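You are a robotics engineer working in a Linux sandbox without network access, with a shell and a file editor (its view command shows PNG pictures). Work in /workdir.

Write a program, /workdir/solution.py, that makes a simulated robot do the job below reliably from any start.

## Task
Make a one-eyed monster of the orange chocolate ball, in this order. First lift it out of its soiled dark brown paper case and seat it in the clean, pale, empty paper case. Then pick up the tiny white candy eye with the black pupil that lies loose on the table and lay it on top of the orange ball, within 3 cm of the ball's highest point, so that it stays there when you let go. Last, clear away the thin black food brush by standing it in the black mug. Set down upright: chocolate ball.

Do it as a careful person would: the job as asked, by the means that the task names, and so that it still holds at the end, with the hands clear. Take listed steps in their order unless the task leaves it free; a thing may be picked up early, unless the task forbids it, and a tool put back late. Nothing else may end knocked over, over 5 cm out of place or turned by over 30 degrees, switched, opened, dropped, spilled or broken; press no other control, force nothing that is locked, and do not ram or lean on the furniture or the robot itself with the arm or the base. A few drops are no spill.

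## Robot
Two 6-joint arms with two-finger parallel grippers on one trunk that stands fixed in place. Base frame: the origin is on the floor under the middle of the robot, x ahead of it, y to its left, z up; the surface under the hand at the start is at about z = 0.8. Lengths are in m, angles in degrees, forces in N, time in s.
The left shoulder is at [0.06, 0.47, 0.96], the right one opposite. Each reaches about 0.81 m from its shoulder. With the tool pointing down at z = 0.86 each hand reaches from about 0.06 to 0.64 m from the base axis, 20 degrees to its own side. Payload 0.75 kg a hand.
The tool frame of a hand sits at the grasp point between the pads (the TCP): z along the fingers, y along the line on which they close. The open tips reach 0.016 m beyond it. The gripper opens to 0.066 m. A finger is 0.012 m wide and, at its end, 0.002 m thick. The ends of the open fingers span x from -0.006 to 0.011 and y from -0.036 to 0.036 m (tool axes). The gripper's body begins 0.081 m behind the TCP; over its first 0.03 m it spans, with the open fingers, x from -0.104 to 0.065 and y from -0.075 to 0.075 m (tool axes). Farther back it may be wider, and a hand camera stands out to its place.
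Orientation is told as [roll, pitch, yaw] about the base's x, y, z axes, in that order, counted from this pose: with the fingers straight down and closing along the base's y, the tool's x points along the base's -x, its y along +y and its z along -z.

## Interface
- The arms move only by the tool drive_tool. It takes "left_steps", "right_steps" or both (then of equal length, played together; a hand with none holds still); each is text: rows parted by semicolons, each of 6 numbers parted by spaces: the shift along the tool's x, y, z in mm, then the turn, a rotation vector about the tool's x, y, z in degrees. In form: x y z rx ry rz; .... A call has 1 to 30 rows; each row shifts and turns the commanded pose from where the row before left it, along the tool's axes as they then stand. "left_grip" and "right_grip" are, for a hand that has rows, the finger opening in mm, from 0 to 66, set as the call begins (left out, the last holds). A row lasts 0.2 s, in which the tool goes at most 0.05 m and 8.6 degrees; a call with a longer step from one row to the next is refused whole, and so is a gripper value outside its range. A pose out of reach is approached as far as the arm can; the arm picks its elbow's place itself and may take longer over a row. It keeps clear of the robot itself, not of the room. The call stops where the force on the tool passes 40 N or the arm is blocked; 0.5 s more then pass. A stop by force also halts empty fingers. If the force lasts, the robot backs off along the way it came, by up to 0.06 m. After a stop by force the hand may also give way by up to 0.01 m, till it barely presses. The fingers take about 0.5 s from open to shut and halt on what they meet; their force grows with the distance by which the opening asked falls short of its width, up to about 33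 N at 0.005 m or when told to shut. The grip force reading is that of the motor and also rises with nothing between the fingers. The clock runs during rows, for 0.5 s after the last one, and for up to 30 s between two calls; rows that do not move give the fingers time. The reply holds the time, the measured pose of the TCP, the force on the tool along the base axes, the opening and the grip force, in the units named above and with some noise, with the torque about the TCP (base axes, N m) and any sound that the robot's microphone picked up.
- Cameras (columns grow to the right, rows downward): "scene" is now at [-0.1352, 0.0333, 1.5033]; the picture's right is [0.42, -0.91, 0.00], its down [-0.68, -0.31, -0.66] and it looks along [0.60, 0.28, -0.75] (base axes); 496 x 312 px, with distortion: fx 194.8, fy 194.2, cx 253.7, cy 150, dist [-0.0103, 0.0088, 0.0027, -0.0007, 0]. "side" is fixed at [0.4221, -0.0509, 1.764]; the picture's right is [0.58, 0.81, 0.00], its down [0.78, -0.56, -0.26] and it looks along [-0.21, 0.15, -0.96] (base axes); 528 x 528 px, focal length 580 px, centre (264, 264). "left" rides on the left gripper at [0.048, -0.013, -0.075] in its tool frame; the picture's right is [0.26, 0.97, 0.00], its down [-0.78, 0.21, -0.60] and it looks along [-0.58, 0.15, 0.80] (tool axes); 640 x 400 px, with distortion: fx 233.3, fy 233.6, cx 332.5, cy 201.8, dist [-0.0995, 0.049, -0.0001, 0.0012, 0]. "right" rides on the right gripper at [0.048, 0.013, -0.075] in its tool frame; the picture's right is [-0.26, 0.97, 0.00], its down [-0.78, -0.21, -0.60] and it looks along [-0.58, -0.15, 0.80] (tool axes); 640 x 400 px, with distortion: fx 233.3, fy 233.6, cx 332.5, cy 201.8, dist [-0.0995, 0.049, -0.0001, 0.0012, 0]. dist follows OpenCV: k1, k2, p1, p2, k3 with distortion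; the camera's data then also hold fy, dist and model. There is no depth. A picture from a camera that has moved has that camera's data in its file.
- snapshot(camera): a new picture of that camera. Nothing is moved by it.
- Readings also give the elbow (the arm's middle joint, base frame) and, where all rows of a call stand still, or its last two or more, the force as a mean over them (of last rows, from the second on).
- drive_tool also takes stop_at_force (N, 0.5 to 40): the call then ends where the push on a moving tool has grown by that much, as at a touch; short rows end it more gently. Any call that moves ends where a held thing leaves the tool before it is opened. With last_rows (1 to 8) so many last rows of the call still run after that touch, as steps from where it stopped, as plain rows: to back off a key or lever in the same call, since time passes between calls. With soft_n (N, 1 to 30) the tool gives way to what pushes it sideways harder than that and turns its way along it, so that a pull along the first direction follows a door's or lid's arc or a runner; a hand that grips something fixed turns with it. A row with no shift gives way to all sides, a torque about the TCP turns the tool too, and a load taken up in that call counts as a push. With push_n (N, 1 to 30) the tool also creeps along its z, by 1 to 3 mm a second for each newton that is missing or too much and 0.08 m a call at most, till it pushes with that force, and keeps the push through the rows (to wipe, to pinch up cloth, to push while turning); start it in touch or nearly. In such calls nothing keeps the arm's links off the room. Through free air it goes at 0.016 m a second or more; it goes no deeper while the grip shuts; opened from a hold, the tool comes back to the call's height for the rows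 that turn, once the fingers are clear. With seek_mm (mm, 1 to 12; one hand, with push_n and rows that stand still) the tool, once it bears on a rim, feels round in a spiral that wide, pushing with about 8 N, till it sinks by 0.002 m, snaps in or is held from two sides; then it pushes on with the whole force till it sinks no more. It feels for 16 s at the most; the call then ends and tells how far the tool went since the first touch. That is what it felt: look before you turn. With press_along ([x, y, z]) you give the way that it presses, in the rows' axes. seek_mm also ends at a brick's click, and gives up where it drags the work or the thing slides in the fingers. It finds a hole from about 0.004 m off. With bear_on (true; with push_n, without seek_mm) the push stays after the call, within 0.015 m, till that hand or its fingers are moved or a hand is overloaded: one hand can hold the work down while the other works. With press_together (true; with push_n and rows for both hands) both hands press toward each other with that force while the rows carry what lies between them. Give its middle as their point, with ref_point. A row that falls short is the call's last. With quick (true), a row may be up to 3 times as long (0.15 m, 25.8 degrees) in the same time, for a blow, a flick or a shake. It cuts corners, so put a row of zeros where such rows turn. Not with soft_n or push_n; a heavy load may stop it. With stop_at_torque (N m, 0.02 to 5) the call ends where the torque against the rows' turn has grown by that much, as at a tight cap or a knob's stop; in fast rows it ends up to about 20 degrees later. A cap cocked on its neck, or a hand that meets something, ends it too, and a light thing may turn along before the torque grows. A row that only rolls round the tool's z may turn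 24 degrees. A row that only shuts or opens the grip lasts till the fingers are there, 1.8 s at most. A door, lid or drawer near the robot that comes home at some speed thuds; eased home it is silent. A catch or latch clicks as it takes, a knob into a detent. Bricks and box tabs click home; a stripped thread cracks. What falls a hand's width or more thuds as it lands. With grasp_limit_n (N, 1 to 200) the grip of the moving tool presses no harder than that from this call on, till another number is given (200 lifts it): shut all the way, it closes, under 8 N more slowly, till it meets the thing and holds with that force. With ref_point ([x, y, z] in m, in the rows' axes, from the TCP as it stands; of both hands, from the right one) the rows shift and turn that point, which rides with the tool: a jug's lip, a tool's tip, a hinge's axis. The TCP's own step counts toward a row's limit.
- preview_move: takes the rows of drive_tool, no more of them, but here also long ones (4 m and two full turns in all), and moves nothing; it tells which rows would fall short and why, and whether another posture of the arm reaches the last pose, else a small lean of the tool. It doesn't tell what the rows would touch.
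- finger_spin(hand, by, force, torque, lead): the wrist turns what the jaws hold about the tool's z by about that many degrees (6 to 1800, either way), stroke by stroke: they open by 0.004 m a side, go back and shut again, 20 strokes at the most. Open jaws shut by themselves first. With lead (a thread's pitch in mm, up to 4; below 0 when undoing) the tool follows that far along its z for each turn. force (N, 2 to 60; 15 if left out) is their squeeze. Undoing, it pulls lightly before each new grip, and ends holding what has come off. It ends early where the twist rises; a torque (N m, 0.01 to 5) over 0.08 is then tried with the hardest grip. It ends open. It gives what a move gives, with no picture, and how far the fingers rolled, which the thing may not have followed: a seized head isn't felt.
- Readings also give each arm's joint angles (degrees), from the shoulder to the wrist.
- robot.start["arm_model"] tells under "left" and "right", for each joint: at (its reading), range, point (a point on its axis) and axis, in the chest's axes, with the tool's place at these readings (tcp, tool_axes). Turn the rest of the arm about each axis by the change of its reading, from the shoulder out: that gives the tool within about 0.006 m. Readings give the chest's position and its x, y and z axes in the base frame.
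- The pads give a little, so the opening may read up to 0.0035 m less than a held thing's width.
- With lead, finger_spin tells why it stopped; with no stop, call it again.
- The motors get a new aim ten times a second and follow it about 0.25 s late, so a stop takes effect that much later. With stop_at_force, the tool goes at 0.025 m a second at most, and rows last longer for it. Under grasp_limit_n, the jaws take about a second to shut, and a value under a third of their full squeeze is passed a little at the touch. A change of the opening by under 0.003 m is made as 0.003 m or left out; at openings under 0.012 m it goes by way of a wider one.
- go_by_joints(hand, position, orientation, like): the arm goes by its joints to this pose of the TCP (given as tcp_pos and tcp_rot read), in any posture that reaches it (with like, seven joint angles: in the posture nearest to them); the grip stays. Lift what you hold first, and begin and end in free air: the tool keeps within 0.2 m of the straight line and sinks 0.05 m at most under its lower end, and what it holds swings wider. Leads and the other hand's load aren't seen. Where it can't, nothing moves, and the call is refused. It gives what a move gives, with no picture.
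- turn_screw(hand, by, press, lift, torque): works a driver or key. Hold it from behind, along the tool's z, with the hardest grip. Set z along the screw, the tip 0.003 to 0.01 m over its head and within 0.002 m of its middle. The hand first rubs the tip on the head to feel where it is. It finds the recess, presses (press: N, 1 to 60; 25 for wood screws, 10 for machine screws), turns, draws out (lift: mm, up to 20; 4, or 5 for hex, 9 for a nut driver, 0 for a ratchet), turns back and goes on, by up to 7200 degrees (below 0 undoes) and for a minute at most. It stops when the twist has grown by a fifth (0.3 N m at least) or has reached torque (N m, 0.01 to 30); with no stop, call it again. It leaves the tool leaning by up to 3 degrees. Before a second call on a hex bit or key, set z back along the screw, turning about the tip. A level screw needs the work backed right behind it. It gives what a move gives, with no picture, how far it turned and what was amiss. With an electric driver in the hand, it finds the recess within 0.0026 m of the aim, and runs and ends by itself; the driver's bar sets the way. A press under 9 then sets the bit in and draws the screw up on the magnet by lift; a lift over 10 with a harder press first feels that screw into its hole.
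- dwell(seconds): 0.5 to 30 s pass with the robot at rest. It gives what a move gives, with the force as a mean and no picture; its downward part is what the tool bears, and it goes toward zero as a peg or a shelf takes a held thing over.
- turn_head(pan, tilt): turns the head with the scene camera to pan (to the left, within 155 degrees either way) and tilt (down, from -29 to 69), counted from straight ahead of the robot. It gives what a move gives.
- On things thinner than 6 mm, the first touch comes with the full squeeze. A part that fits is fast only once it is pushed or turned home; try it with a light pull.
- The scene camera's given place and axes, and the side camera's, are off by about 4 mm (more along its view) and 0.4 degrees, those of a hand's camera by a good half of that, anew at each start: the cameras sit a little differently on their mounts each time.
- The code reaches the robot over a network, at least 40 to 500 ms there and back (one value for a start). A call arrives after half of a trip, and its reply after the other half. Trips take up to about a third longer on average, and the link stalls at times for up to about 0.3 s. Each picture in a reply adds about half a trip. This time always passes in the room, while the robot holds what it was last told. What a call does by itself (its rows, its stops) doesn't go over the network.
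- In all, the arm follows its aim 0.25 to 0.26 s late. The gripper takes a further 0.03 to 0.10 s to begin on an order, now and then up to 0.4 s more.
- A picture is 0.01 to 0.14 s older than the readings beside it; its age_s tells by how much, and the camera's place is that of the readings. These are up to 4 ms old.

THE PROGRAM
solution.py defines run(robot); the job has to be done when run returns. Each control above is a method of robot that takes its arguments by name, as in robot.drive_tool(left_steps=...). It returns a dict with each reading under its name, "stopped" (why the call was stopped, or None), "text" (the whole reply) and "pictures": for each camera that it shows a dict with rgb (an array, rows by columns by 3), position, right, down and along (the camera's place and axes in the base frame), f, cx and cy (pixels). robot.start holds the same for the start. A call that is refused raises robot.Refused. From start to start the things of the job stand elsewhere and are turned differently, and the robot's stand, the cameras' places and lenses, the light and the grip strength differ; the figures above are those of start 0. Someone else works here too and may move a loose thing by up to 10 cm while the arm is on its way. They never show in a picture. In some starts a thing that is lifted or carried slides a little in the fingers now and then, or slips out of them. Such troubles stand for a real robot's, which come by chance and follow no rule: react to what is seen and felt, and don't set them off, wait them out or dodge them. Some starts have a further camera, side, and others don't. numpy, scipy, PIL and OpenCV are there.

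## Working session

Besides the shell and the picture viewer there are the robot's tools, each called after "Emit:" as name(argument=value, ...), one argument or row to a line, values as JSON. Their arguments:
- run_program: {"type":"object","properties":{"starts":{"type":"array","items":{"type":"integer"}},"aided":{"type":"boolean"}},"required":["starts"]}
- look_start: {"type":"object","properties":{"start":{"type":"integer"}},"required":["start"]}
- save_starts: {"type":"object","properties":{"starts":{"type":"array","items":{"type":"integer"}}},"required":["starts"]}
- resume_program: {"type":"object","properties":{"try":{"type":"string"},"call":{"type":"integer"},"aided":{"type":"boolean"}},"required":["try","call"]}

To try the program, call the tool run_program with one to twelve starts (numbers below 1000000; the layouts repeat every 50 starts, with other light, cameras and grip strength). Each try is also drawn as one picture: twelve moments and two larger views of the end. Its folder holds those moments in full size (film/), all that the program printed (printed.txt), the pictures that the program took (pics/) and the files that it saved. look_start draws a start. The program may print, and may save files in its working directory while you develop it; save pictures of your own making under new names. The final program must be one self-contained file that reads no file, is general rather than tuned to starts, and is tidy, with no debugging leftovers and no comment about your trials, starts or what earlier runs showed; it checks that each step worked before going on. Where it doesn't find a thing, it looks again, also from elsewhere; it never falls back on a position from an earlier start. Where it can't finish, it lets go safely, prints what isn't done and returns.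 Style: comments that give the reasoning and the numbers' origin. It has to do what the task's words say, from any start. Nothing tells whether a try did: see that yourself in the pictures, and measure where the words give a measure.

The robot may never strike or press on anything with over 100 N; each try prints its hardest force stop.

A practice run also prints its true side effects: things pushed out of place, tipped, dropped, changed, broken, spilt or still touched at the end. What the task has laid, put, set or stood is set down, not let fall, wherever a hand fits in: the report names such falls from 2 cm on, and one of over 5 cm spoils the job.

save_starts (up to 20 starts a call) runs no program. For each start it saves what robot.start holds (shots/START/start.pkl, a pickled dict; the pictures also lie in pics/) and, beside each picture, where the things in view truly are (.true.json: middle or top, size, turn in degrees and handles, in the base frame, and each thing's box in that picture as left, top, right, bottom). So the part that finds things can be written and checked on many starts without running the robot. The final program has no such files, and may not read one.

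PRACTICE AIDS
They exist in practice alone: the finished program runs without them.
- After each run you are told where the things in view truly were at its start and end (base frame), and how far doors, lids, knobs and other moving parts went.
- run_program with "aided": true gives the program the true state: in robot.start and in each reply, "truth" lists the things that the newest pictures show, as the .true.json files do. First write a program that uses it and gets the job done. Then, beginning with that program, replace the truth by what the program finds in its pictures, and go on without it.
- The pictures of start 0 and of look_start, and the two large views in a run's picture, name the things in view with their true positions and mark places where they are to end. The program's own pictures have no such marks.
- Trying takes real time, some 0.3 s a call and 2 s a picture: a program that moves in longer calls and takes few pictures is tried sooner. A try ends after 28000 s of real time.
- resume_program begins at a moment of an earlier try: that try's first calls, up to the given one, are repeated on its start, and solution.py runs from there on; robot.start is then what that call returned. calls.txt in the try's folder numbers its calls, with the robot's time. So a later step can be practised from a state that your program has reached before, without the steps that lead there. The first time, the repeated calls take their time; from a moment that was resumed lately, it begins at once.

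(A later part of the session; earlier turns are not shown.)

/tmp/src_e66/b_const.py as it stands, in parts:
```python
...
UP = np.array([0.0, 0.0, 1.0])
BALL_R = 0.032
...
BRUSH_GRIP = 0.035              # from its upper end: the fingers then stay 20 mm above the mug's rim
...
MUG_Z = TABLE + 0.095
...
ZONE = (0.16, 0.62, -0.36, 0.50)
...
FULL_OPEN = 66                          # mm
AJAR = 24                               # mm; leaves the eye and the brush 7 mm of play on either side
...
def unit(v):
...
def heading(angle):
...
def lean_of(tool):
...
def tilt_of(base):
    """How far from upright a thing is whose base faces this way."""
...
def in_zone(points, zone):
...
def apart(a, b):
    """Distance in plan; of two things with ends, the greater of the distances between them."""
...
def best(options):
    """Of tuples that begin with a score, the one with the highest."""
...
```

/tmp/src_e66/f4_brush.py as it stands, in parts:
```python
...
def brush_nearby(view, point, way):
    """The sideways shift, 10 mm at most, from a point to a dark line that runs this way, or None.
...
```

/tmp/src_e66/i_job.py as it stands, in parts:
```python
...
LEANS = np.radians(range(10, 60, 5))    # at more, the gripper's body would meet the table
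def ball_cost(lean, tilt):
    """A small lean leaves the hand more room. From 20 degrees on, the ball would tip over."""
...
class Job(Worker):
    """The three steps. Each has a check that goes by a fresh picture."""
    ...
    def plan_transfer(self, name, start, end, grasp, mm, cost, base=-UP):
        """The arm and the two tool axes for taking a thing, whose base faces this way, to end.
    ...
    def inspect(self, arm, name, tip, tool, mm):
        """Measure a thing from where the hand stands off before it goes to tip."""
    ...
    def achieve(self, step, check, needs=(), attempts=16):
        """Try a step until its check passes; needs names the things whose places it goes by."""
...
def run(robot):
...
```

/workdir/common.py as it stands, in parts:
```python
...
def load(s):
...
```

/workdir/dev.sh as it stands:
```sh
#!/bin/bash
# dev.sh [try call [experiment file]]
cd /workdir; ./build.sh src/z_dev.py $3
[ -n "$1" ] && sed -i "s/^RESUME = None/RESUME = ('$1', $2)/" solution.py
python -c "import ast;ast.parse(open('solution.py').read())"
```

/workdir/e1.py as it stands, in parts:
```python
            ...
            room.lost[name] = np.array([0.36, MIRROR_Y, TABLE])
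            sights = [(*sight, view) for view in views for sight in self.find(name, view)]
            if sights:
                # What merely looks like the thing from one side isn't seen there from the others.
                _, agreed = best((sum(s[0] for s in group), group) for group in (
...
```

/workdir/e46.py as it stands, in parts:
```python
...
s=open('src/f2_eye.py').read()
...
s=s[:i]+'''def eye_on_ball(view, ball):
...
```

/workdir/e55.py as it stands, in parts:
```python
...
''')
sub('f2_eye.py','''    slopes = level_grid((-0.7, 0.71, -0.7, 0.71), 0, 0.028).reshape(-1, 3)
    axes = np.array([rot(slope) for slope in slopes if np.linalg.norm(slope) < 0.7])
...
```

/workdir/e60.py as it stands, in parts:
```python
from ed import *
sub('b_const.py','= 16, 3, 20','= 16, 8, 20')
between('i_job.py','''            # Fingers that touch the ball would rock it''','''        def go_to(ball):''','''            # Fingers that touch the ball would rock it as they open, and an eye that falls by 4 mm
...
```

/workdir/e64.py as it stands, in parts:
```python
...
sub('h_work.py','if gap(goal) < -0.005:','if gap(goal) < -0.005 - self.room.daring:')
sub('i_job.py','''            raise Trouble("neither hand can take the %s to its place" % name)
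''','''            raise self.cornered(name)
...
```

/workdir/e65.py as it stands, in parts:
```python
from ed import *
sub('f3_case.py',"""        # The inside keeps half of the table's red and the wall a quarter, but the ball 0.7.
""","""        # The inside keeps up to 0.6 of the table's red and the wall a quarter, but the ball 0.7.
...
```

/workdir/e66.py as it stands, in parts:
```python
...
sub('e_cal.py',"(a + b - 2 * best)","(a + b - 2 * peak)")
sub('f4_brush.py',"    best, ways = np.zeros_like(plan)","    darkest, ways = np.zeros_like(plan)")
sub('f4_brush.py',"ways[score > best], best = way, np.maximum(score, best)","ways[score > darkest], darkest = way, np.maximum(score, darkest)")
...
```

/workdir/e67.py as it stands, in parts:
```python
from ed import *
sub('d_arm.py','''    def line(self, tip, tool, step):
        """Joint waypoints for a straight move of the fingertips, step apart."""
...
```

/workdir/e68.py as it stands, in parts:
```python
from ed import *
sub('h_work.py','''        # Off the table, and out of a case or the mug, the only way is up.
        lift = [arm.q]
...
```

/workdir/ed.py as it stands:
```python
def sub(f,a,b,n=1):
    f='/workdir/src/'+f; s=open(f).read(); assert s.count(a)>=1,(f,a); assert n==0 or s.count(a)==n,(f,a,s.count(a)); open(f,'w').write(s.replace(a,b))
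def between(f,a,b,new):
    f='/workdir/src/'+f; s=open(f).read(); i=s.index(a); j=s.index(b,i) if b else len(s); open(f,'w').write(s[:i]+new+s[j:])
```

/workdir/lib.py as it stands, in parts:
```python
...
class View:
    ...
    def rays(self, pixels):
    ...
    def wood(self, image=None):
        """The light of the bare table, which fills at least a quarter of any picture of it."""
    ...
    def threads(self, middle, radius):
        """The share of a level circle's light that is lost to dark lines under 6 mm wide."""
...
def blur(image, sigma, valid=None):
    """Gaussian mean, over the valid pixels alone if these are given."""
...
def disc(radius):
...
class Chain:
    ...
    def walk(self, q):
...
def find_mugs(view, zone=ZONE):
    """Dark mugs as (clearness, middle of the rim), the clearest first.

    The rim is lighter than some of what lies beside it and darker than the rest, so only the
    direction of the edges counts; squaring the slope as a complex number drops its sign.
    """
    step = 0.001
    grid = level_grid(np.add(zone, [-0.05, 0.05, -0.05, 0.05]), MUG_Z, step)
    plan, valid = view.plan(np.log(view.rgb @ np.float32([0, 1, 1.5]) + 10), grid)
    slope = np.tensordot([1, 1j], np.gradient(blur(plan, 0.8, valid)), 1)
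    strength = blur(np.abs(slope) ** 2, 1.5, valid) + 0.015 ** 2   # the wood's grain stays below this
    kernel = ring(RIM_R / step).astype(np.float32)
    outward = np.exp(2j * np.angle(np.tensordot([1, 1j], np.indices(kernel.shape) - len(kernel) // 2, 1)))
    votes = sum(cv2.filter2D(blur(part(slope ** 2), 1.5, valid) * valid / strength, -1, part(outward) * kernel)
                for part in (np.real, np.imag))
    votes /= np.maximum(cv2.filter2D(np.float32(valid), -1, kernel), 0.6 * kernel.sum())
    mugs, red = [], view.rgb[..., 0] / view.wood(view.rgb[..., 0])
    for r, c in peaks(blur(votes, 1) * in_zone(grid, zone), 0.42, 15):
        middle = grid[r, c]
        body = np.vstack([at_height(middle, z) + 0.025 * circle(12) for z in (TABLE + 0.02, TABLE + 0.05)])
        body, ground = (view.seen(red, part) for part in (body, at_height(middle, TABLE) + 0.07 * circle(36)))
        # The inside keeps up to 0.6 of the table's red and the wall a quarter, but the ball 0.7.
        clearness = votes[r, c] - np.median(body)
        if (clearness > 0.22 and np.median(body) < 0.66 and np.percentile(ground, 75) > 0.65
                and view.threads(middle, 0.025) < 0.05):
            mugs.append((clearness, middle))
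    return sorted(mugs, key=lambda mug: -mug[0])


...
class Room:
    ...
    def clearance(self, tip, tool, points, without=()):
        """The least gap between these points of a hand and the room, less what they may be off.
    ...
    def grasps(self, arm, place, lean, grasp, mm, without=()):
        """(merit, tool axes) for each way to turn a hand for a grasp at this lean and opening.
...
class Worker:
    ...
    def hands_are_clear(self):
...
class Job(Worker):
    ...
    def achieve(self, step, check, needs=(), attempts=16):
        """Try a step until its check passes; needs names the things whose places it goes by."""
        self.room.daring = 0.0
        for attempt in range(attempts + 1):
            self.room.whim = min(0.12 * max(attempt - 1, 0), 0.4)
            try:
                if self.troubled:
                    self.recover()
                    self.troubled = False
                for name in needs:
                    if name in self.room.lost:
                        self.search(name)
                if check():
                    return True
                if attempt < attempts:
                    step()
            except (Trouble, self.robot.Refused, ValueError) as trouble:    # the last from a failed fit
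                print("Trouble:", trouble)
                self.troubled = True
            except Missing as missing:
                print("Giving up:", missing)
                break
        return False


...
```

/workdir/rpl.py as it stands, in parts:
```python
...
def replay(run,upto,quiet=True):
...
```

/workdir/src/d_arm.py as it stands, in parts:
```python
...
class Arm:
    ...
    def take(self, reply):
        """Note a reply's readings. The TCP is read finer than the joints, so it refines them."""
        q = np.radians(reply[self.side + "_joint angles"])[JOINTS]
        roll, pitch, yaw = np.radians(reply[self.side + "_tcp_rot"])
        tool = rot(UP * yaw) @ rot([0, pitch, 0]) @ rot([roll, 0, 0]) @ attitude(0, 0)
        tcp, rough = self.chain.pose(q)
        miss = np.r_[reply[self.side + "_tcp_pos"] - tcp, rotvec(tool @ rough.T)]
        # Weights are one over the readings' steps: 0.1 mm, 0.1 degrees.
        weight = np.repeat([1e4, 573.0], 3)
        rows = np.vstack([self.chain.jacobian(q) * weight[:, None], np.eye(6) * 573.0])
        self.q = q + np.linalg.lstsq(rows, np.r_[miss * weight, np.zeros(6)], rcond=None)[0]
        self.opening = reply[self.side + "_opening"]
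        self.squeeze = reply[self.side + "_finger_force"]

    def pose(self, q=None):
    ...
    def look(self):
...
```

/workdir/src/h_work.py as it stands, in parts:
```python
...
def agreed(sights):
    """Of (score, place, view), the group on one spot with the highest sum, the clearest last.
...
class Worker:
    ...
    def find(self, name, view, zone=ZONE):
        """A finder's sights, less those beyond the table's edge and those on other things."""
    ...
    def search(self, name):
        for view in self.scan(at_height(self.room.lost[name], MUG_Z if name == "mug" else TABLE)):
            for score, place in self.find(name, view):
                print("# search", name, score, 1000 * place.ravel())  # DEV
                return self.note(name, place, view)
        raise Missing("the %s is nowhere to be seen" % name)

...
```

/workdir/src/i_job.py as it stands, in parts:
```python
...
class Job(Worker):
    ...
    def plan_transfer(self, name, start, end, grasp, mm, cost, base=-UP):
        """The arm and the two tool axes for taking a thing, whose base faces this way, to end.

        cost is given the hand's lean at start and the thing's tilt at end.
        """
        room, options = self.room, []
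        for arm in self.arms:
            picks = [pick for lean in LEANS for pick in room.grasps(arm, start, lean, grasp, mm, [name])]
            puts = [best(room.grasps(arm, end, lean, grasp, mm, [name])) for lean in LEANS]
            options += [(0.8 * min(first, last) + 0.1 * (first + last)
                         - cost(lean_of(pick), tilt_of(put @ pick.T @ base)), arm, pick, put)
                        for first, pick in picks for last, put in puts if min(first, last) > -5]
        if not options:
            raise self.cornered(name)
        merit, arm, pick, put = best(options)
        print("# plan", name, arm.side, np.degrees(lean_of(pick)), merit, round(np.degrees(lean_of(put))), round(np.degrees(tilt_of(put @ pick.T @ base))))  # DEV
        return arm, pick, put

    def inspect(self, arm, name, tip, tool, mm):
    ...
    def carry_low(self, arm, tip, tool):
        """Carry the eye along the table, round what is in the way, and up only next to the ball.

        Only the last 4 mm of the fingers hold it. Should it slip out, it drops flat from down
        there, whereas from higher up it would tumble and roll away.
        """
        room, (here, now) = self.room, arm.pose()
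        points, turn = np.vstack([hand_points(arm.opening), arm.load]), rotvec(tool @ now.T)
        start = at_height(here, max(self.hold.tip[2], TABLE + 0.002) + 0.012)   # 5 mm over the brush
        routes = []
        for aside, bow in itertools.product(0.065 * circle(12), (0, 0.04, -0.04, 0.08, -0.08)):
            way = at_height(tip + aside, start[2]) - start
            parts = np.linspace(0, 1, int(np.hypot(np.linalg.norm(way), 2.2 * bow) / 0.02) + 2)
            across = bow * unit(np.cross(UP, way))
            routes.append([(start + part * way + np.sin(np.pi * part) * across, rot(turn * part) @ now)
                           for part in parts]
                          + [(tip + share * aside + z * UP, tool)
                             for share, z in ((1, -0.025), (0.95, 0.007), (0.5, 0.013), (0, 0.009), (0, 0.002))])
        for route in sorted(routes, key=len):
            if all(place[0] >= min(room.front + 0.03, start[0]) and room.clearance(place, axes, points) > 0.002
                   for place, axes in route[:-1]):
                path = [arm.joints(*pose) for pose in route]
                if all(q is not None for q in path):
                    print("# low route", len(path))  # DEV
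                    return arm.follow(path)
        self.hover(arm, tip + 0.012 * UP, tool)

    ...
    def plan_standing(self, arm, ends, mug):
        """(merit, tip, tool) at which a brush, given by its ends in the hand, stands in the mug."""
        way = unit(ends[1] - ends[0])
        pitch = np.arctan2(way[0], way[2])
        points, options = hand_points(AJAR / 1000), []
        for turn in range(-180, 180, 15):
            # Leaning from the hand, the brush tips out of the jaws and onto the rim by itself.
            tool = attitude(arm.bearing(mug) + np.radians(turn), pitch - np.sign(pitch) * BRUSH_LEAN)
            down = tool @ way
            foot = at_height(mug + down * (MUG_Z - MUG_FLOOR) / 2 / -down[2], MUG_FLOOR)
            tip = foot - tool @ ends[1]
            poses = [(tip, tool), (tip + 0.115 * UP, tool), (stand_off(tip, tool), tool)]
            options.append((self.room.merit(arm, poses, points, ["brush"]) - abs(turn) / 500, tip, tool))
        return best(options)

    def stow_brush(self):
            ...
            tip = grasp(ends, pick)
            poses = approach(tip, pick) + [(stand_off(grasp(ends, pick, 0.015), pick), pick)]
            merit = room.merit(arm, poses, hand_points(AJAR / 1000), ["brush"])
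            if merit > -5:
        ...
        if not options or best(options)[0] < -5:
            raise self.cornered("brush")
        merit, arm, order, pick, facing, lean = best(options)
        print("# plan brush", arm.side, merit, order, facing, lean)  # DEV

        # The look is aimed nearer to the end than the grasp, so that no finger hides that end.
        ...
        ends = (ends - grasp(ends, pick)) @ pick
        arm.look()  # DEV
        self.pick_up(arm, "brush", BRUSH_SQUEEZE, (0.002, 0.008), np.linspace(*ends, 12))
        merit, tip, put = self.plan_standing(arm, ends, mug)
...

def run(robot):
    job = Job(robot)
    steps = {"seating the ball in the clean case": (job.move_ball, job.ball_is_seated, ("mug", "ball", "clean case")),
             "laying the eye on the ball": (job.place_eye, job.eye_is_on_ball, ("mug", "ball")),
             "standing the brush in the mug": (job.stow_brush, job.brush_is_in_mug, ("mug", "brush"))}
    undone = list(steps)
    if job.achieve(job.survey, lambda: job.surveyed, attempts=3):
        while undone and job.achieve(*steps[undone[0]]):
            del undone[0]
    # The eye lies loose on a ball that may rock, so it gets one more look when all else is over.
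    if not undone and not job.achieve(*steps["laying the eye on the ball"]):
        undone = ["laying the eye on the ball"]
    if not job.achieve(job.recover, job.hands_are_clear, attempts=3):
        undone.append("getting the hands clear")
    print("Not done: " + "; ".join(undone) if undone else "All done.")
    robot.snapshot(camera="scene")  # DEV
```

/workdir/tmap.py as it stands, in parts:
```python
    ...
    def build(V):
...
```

View /workdir/pics/a.png

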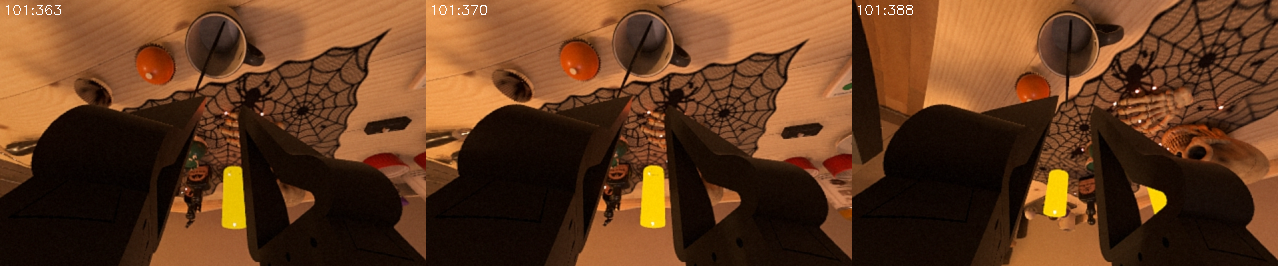

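```bash
cd /workdir; python - <<'E'
import pickle,numpy as np
rows=pickle.load(open('/tmp/m1.pkl','rb'))+pickle.load(open('/tmp/m2.pkl','rb'))
A=np.array([r[3:] for r in rows],float); d,x,y,v,b,g,t=A.T
base=(v-b>0.22)&(b<0.66)&(g>0.65)
for name,ok in (('old',t<0.05),('scaled',t<0.1*v),('scaled .09',t<0.09*v)):
    print(name,'true',(base&ok&(d<0.012)).sum(),'false',(base&ok&(d>=0.012)).sum())
print(np.sort(t[base&(d<0.012)])[-12:].round(3), v[base&(d<0.012)][np.argsort(t[base&(d<0.012)])[-12:]].round(2))
E
sed -n '/left the tool/,/plan brush/p' runs/034_start111/out.txt | cut -c1-130 | grep -v "touch\|mug contrast\|sight mug\|blots \[\]\|sight ball" | sed 's/np.float64//g; s/array//g' | head -40
```

```text
old true 395 false 26
scaled true 395 false 26
scaled .09 true 395 false 26
[0.031 0.032 0.034 0.034 0.035 0.035 0.036 0.037 0.037 0.038 0.043 0.064] [0.86 0.87 0.86 0.87 0.82 0.88 0.88 0.86 0.85 0.84 0.83 0.63]
 84 Trouble: the left arm was stopped: stopped in row 12 (left hand): the held thing left the tool; the commanded pose is now the 
 92 # eye on ball 0.0385437 [-9.85 -5.02 34.26]
 94 # eye on ball 0.030744106 [-10.71  -9.86  32.93]
 96 # eye on ball 0.03321746 [ -5.78 -14.67  32.36]
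 98 # search eye [np.float32(0.22256804), ([385.8,  17.8, 804. ])]
100 # plan eye left 10.0 0.8399300462061496 10 0
107 # sight eye [([0.2, 1. , 0. ])]
112 # sight eye []
112 Trouble: the eye isn't where it was
118 # search eye [np.float32(0.27854443), ([385.8,  17.8, 804. ])]
120 # plan eye left 10.0 0.809815982059914 10 0
127 # sight eye [([0.2, 1. , 0. ])]
131 # sight eye [([1.8, 1. , 0. ])]
138 # eye miss [ 0.51 -0.44 -0.09] 800.2022584378398 [np.float32(0.37687832), np.float32(0.43757838)]
140 # grip eye 0.0095 9.4
140 # low route 7
145 # over ball [-1.   -1.4   0.05] False
149 # eye on ball 0.038934827 [-9.85 -5.02 34.26]
151 # eye on ball 0.03144273 [-10.78  -6.97  33.63]
153 # eye on ball 0.031132549 [ -5.75 -15.58  31.94]
159 # search eye [np.float32(0.45821017), ([352.2,  32.2, 804. ])]
159 # plan eye left 10.0 1.0495780786259892 10 0
166 # sight eye [([-1.4, -2.2,  0. ])]
169 # sight eye [([-0.6,  1. ,  0. ])]
176 # eye miss [ 0.61 -1.47 -0.11] 800.7228469575846 [np.float32(0.42247134), np.float32(0.5267855)]
178 # grip eye 0.0099 5.3
178 # low route 8
184 # over ball [ 1.73 -1.95 -0.19] False
188 # over ball [ 1.05 -0.68 -0.09] False
192 # eye on ball 0.30531475 [ 1.07 -2.08 35.92]
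194 # plan brush left 1.2 1 1 20
```

```bash
cd /workdir; cat > e69.py <<'E'
from ed import *
sub('f3_case.py','''        clearness = votes[r, c] - np.median(body)
        if (clearness > 0.22 and np.median(body) < 0.66 and np.percentile(ground, 75) > 0.65
                and view.threads(middle, 0.025) < 0.05):''','''        clearness = votes[r, c] - np.median(body)
        # The lace has rings too, but faint ones, and more threads than a brush in the mug makes.
        if (clearness > 0.22 and np.median(body) < 0.66 and np.percentile(ground, 75) > 0.65
                and view.threads(middle, 0.025) < 0.1 * votes[r, c]):''')
E
python e69.py && ./dev.sh && grep -v '# DEV$' lib.py > /tmp/final.py && python - <<'E'
import ast,sys
src=open('/tmp/final.py').read(); tree=ast.parse(src)
print(len(src.split('\n')),'lines; long:',[(i+1,len(l)) for i,l in enumerate(src.split('\n')) if len(l)>112])
# unused locals / globals
for f in ast.walk(tree):
    if isinstance(f,ast.FunctionDef):
        st={n.id for n in ast.walk(f) if isinstance(n,ast.Name) and isinstance(n.ctx,ast.Store)}|{a.arg for a in f.args.args}
        ld={n.id for n in ast.walk(f) if isinstance(n,ast.Name) and isinstance(n.ctx,ast.Load)}
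        u=st-ld-{'_','self'}
        if u: print(f.name,f.lineno,u)
ld={n.id for n in ast.walk(tree) if isinstance(n,ast.Name) and isinstance(n.ctx,ast.Load)}|{n.attr for n in ast.walk(tree) if isinstance(n,ast.Attribute) and isinstance(n.ctx,ast.Load)}
top={n.id for s in tree.body if isinstance(s,ast.Assign) for n in ast.walk(s) if isinstance(n,ast.Name) and isinstance(n.ctx,ast.Store)}|{n.name for n in ast.walk(tree) if isinstance(n,(ast.FunctionDef,ast.ClassDef))}|{n.attr for n in ast.walk(tree) if isinstance(n,ast.Attribute) and isinstance(n.ctx,ast.Store)}|{a.asname or a.name for s in tree.body if isinstance(s,(ast.Import,ast.ImportFrom)) for a in s.names}
print('unused',top-ld)
E
```

```text
2086 lines; long: [(1006, 114), (1014, 113), (1710, 114), (1872, 114), (1945, 113), (1957, 118), (2004, 124), (2012, 113), (2073, 118)]
search 1470 {'score'}
plan_transfer 1610 {'merit'}
unused {'__init__', 'squeeze'}
```

```bash
cd /workdir; awk 'length>110 {print FNR": "$0}' /tmp/final.py; grep -n -i "trial\|start [0-9]\|earlier run\|test\|debug\|tried\|seen in" /tmp/final.py | cut -c1-160
```

```text
128:     return (max(x - reach, ZONE[0]), min(x + reach, ZONE[1]), max(y - reach, ZONE[2]), min(y + reach, ZONE[3]))
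855:     clearness *= cv2.erode(valid.astype(np.uint8), disc(10 if wary else 4), borderValue=0) * in_zone(grid, zone)
982:     votes = sum(cv2.filter2D(blur(part(slope ** 2), 1.5, valid) * valid / strength, -1, part(outward) * kernel)
1006:     ground = np.vstack([0.049 * heading(facing)] + [0.049 * heading(facing[::12]) + UP * z for z in (0.02, 0.04)])
1014:     return np.max((outside * some).sum(1) / (some.sum(1) + 1e-6) - (inside * more).sum(1) / (more.sum(1) + 1e-6))
1113:     inside = np.linalg.norm(view.place + rays * (MUG_Z - view.place[2]) / rays[..., 2:] - mug, axis=-1) < 0.032
1268: SIGHT = unit(np.array([-0.12, 0, 0.99]))    # from a hand's camera through the band that its fingers leave free
1378:             for _, place, view in agreed([(*sight, view) for view in views for sight in self.find(name, view)]):
1710:             _, put = best((merit - ball_cost(0, tilt_of(tool @ foot)) - 99 * (merit < -5), tool) for lean in LEANS
1872:         arm, pick, put = self.plan_transfer("eye", eye, room.at["ball"] + BALL_R * UP, flat_grasp, AJAR, eye_cost)
1945:                              for share, z in ((1, -0.025), (0.95, 0.007), (0.5, 0.013), (0, 0.009), (0, 0.002))])
1947:             if all(place[0] >= min(room.front + 0.03, start[0]) and room.clearance(place, axes, points) > 0.002
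1957:         if apart(room.lost.get("eye", room.at.get("eye")), room.at["ball"]) > (0.07 if "eye" in room.lost else 0.026):
2004:                 options.append((merit + 0.3 * order + 0.05 * facing - abs(lean - 20) / 200, arm, order, pick, facing, lean))
2012:         shift = brush_nearby(arm.look(), ends[0] + BRUSH_GRIP * unit(ends[1] - ends[0]), unit(ends[1] - ends[0]))
2073:     steps = {"seating the ball in the clean case": (job.move_ball, job.ball_is_seated, ("mug", "ball", "clean case")),
759:    A brown thing behind the ball may merge with it, so a narrower range of hues is tried too.
```

```bash
cd /workdir; cat > e70.py <<'E'
from ed import *
sub('b_const.py','''    return (max(x - reach, ZONE[0]), min(x + reach, ZONE[1]), max(y - reach, ZONE[2]), min(y + reach, ZONE[3]))
''','''    return (max(x - reach, ZONE[0]), min(x + reach, ZONE[1]),
            max(y - reach, ZONE[2]), min(y + reach, ZONE[3]))
''')
sub('f2_eye.py','''    clearness *= cv2.erode(valid.astype(np.uint8), disc(10 if wary else 4), borderValue=0) * in_zone(grid, zone)
    clearness *= (np.linalg.norm(grid - view.place, axis=-1) < 0.3) & (red + green > 0.3 * view.wood())
''','''    clearness *= cv2.erode(valid.astype(np.uint8), disc(10 if wary else 4), borderValue=0)
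    clearness *= in_zone(grid, zone) & (np.linalg.norm(grid - view.place, axis=-1) < 0.3)
    clearness *= red + green > 0.3 * view.wood()
''')
sub('f3_case.py','''    votes = sum(cv2.filter2D(blur(part(slope ** 2), 1.5, valid) * valid / strength, -1, part(outward) * kernel)
                for part in (np.real, np.imag))
''','''    votes = sum(cv2.filter2D(blur(part(slope ** 2), 1.5, valid) * valid / strength, -1,
                             part(outward) * kernel) for part in (np.real, np.imag))
''')
sub('f3_case.py','''    ground = np.vstack([0.049 * heading(facing)] + [0.049 * heading(facing[::12]) + UP * z for z in (0.02, 0.04)])
''','''    ground = np.vstack([0.049 * heading(facing)]
                       + [0.049 * heading(facing[::12]) + UP * z for z in (0.02, 0.04)])
''')
sub('f3_case.py','''    return np.max((outside * some).sum(1) / (some.sum(1) + 1e-6) - (inside * more).sum(1) / (more.sum(1) + 1e-6))
''','''    return np.max((outside * some).sum(1) / (some.sum(1) + 1e-6)
                  - (inside * more).sum(1) / (more.sum(1) + 1e-6))
''')
sub('f4_brush.py','''    inside = np.linalg.norm(view.place + rays * (MUG_Z - view.place[2]) / rays[..., 2:] - mug, axis=-1) < 0.032
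''','''    in_mouth = view.place + rays * (MUG_Z - view.place[2]) / rays[..., 2:]
    inside = np.linalg.norm(in_mouth - mug, axis=-1) < 0.032
''')
sub('h_work.py','''SIGHT = unit(np.array([-0.12, 0, 0.99]))    # from a hand's camera through the band that its fingers leave free
''','''# In tool axes, from a hand's camera through the band of its picture that the fingers leave free.
SIGHT = unit(np.array([-0.12, 0, 0.99]))
''')
sub('h_work.py','''            for _, place, view in agreed([(*sight, view) for view in views for sight in self.find(name, view)]):
''','''            sights = [(*sight, view) for view in views for sight in self.find(name, view)]
            for _, place, view in agreed(sights):
''')
sub('h_work.py','''            for score, place in self.find(name, view):
                print("# search", name, score, 1000''','''            for _, place in self.find(name, view):
                print("# search", name, _, 1000''')
sub('d_arm.py','''        self.squeeze = reply[self.side + "_finger_force"]
''','''        self.squeeze = reply[self.side + "_finger_force"]  # DEV
''')
sub('i_job.py','''        merit, arm, pick, put = best(options)
        print("# plan", name, arm.side, np.degrees(lean_of(pick)), merit, round(np.degrees(lean_of(put))), round(np.degrees(tilt_of(put @ pick.T @ base))))  # DEV
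        return arm, pick, put
''','''        merit, arm, pick, put = best(options)  # DEV
        print("# plan", name, arm.side, np.degrees(lean_of(pick)), merit, round(np.degrees(lean_of(put))), round(np.degrees(tilt_of(put @ pick.T @ base))))  # DEV
        return best(options)[1:]
''')
sub('i_job.py','''            _, put = best((merit - ball_cost(0, tilt_of(tool @ foot)) - 99 * (merit < -5), tool) for lean in LEANS
                          for merit, tool in room.grasps(arm, seat, lean, ball_grasp, FULL_OPEN))
''','''            _, put = best((merit - ball_cost(0, tilt_of(tool @ foot)) - 99 * (merit < -5), tool)
                          for lean in LEANS
                          for merit, tool in room.grasps(arm, seat, lean, ball_grasp, FULL_OPEN))
''')
sub('i_job.py','''        arm, pick, put = self.plan_transfer("eye", eye, room.at["ball"] + BALL_R * UP, flat_grasp, AJAR, eye_cost)
        # Seen from where the eye will be let go, the ball's place shares the arm's errors there.
        ball = self.inspect(arm, "ball", room.at["ball"] + BALL_R * UP, put, AJAR)
''','''        top = room.at["ball"] + BALL_R * UP
        arm, pick, put = self.plan_transfer("eye", eye, top, flat_grasp, AJAR, eye_cost)
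        # Seen from where the eye will be let go, the ball's place shares the arm's errors there.
        ball = self.inspect(arm, "ball", top, put, AJAR)
''')
sub('i_job.py','''        routes = []
        for aside, bow in''','''        # The way up, 65 mm beside the ball's top and over it: shares of those 65 mm, and heights.
        climb = ((1, -0.025), (0.95, 0.007), (0.5, 0.013), (0, 0.009), (0, 0.002))
        routes = []
        for aside, bow in''')
sub('i_job.py','''                          + [(tip + share * aside + z * UP, tool)
                             for share, z in ((1, -0.025), (0.95, 0.007), (0.5, 0.013), (0, 0.009), (0, 0.002))])
''','''                          + [(tip + share * aside + z * UP, tool) for share, z in climb])
''')
sub('i_job.py','''            if all(place[0] >= min(room.front + 0.03, start[0]) and room.clearance(place, axes, points) > 0.002
                   for place, axes in route[:-1]):
''','''            if all(place[0] >= min(room.front + 0.03, start[0])
                   and room.clearance(place, axes, points) > 0.002 for place, axes in route[:-1]):
''')
sub('i_job.py','''        if apart(room.lost.get("eye", room.at.get("eye")), room.at["ball"]) > (0.07 if "eye" in room.lost else 0.026):
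            return False
''','''        last, reach = (room.lost["eye"], 0.07) if "eye" in room.lost else (room.at["eye"], 0.026)
        if apart(last, room.at["ball"]) > reach:
            return False
''')
sub('i_job.py','''                options.append((merit + 0.3 * order + 0.05 * facing - abs(lean - 20) / 200, arm, order, pick, facing, lean))
''','''                options.append((merit + 0.3 * order + 0.05 * facing - abs(lean - 20) / 200, arm, order, pick))
''')
sub('i_job.py','''        merit, arm, order, pick, facing, lean = best(options)
        print("# plan brush", arm.side, merit, order, facing, lean)  # DEV
''','''        _, arm, order, pick = best(options)
        print("# plan brush", arm.side, _, order, 0, np.degrees(lean_of(pick)))  # DEV
''')
sub('i_job.py','''        shift = brush_nearby(arm.look(), ends[0] + BRUSH_GRIP * unit(ends[1] - ends[0]), unit(ends[1] - ends[0]))
''','''        way = unit(ends[1] - ends[0])
        shift = brush_nearby(arm.look(), ends[0] + BRUSH_GRIP * way, way)
''')
sub('i_job.py','''        arm.look()  # DEV
''','')
between('i_job.py','''def run(robot):
''','''    if not job.achieve(job.recover, job.hands_are_clear''','''def run(robot):
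    job = Job(robot)
    ball, eye, brush = ("seating the ball in the clean case", "laying the eye on the ball",
                        "standing the brush in the mug")
    steps = {ball: (job.move_ball, job.ball_is_seated, ("mug", "ball", "clean case")),
             eye: (job.place_eye, job.eye_is_on_ball, ("mug", "ball")),
             brush: (job.stow_brush, job.brush_is_in_mug, ("mug", "brush"))}
    undone = list(steps)
    if job.achieve(job.survey, lambda: job.surveyed, attempts=3):
        while undone and job.achieve(*steps[undone[0]]):
            del undone[0]
    # The eye lies loose on a ball that may rock, so it gets one more look when all else is over.
    if not undone and not job.achieve(*steps[eye]):
        undone = [eye]
''')
E
cat ed.py; python e70.py; tail -22 src/i_job.py
```

```text
def sub(f,a,b,n=1):
    f='/workdir/src/'+f; s=open(f).read(); assert s.count(a)>=1,(f,a); assert n==0 or s.count(a)==n,(f,a,s.count(a)); open(f,'w').write(s.replace(a,b))
def between(f,a,b,new):
    f='/workdir/src/'+f; s=open(f).read(); i=s.index(a); j=s.index(b,i) if b else len(s); open(f,'w').write(s[:i]+new+s[j:])
                break
        return False


def run(robot):
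    job = Job(robot)
    ball, eye, brush = ("seating the ball in the clean case", "laying the eye on the ball",
                        "standing the brush in the mug")
    steps = {ball: (job.move_ball, job.ball_is_seated, ("mug", "ball", "clean case")),
             eye: (job.place_eye, job.eye_is_on_ball, ("mug", "ball")),
             brush: (job.stow_brush, job.brush_is_in_mug, ("mug", "brush"))}
    undone = list(steps)
    if job.achieve(job.survey, lambda: job.surveyed, attempts=3):
        while undone and job.achieve(*steps[undone[0]]):
            del undone[0]
    # The eye lies loose on a ball that may rock, so it gets one more look when all else is over.
    if not undone and not job.achieve(*steps[eye]):
        undone = [eye]
    if not job.achieve(job.recover, job.hands_are_clear, attempts=3):
        undone.append("getting the hands clear")
    print("Not done: " + "; ".join(undone) if undone else "All done.")
    robot.snapshot(camera="scene")  # DEV
```

```bash
cd /workdir; cat > e71.py <<'E'
from ed import *
sub('i_job.py','''            except (Trouble, self.robot.Refused, ValueError) as trouble:    # the last from a failed fit
''','''            # The last three come from a picture in which a fit finds nothing to go by.
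            except (Trouble, self.robot.Refused, ValueError, LookupError, cv2.error) as trouble:
''')
E
python e71.py && ./dev.sh && cat > final.sh <<'E'
#!/bin/bash
cd /workdir; ./build.sh lib; grep -v '# DEV$' lib.py | python -c "import sys;print(sys.stdin.read().rstrip())" > ${1:-solution.py}
E
chmod +x final.sh; ./final.sh /tmp/final.py; awk 'length>110 {print FNR": "$0}' /tmp/final.py; timeout 400 python - <<'E' 2>&1 | tail -3
from rpl import *
j=replay('034_start102',129); print(j.room.at.keys(), j.hands_are_clear())
E
timeout 200 python t86.py 034_start104
```

```text
    assert log[k[0]][0]==name,(k[0],name,log[k[0]][0]); k[0]+=1; return log[k[0]-1][2]
           ^^^^^^^^^^^^^^^^^^
AssertionError: (107, 'drive_tool', 'snapshot')034_start104
 ball z [835.5 845.5 855.5 865.5 875.5 875.5 875.5 875.4 875.4] aside [ 0.   0.   0.   0.   0.  12.5 24.6 36.1 47. ]
 end miss [-1.2 -0.6 -1.2]
```

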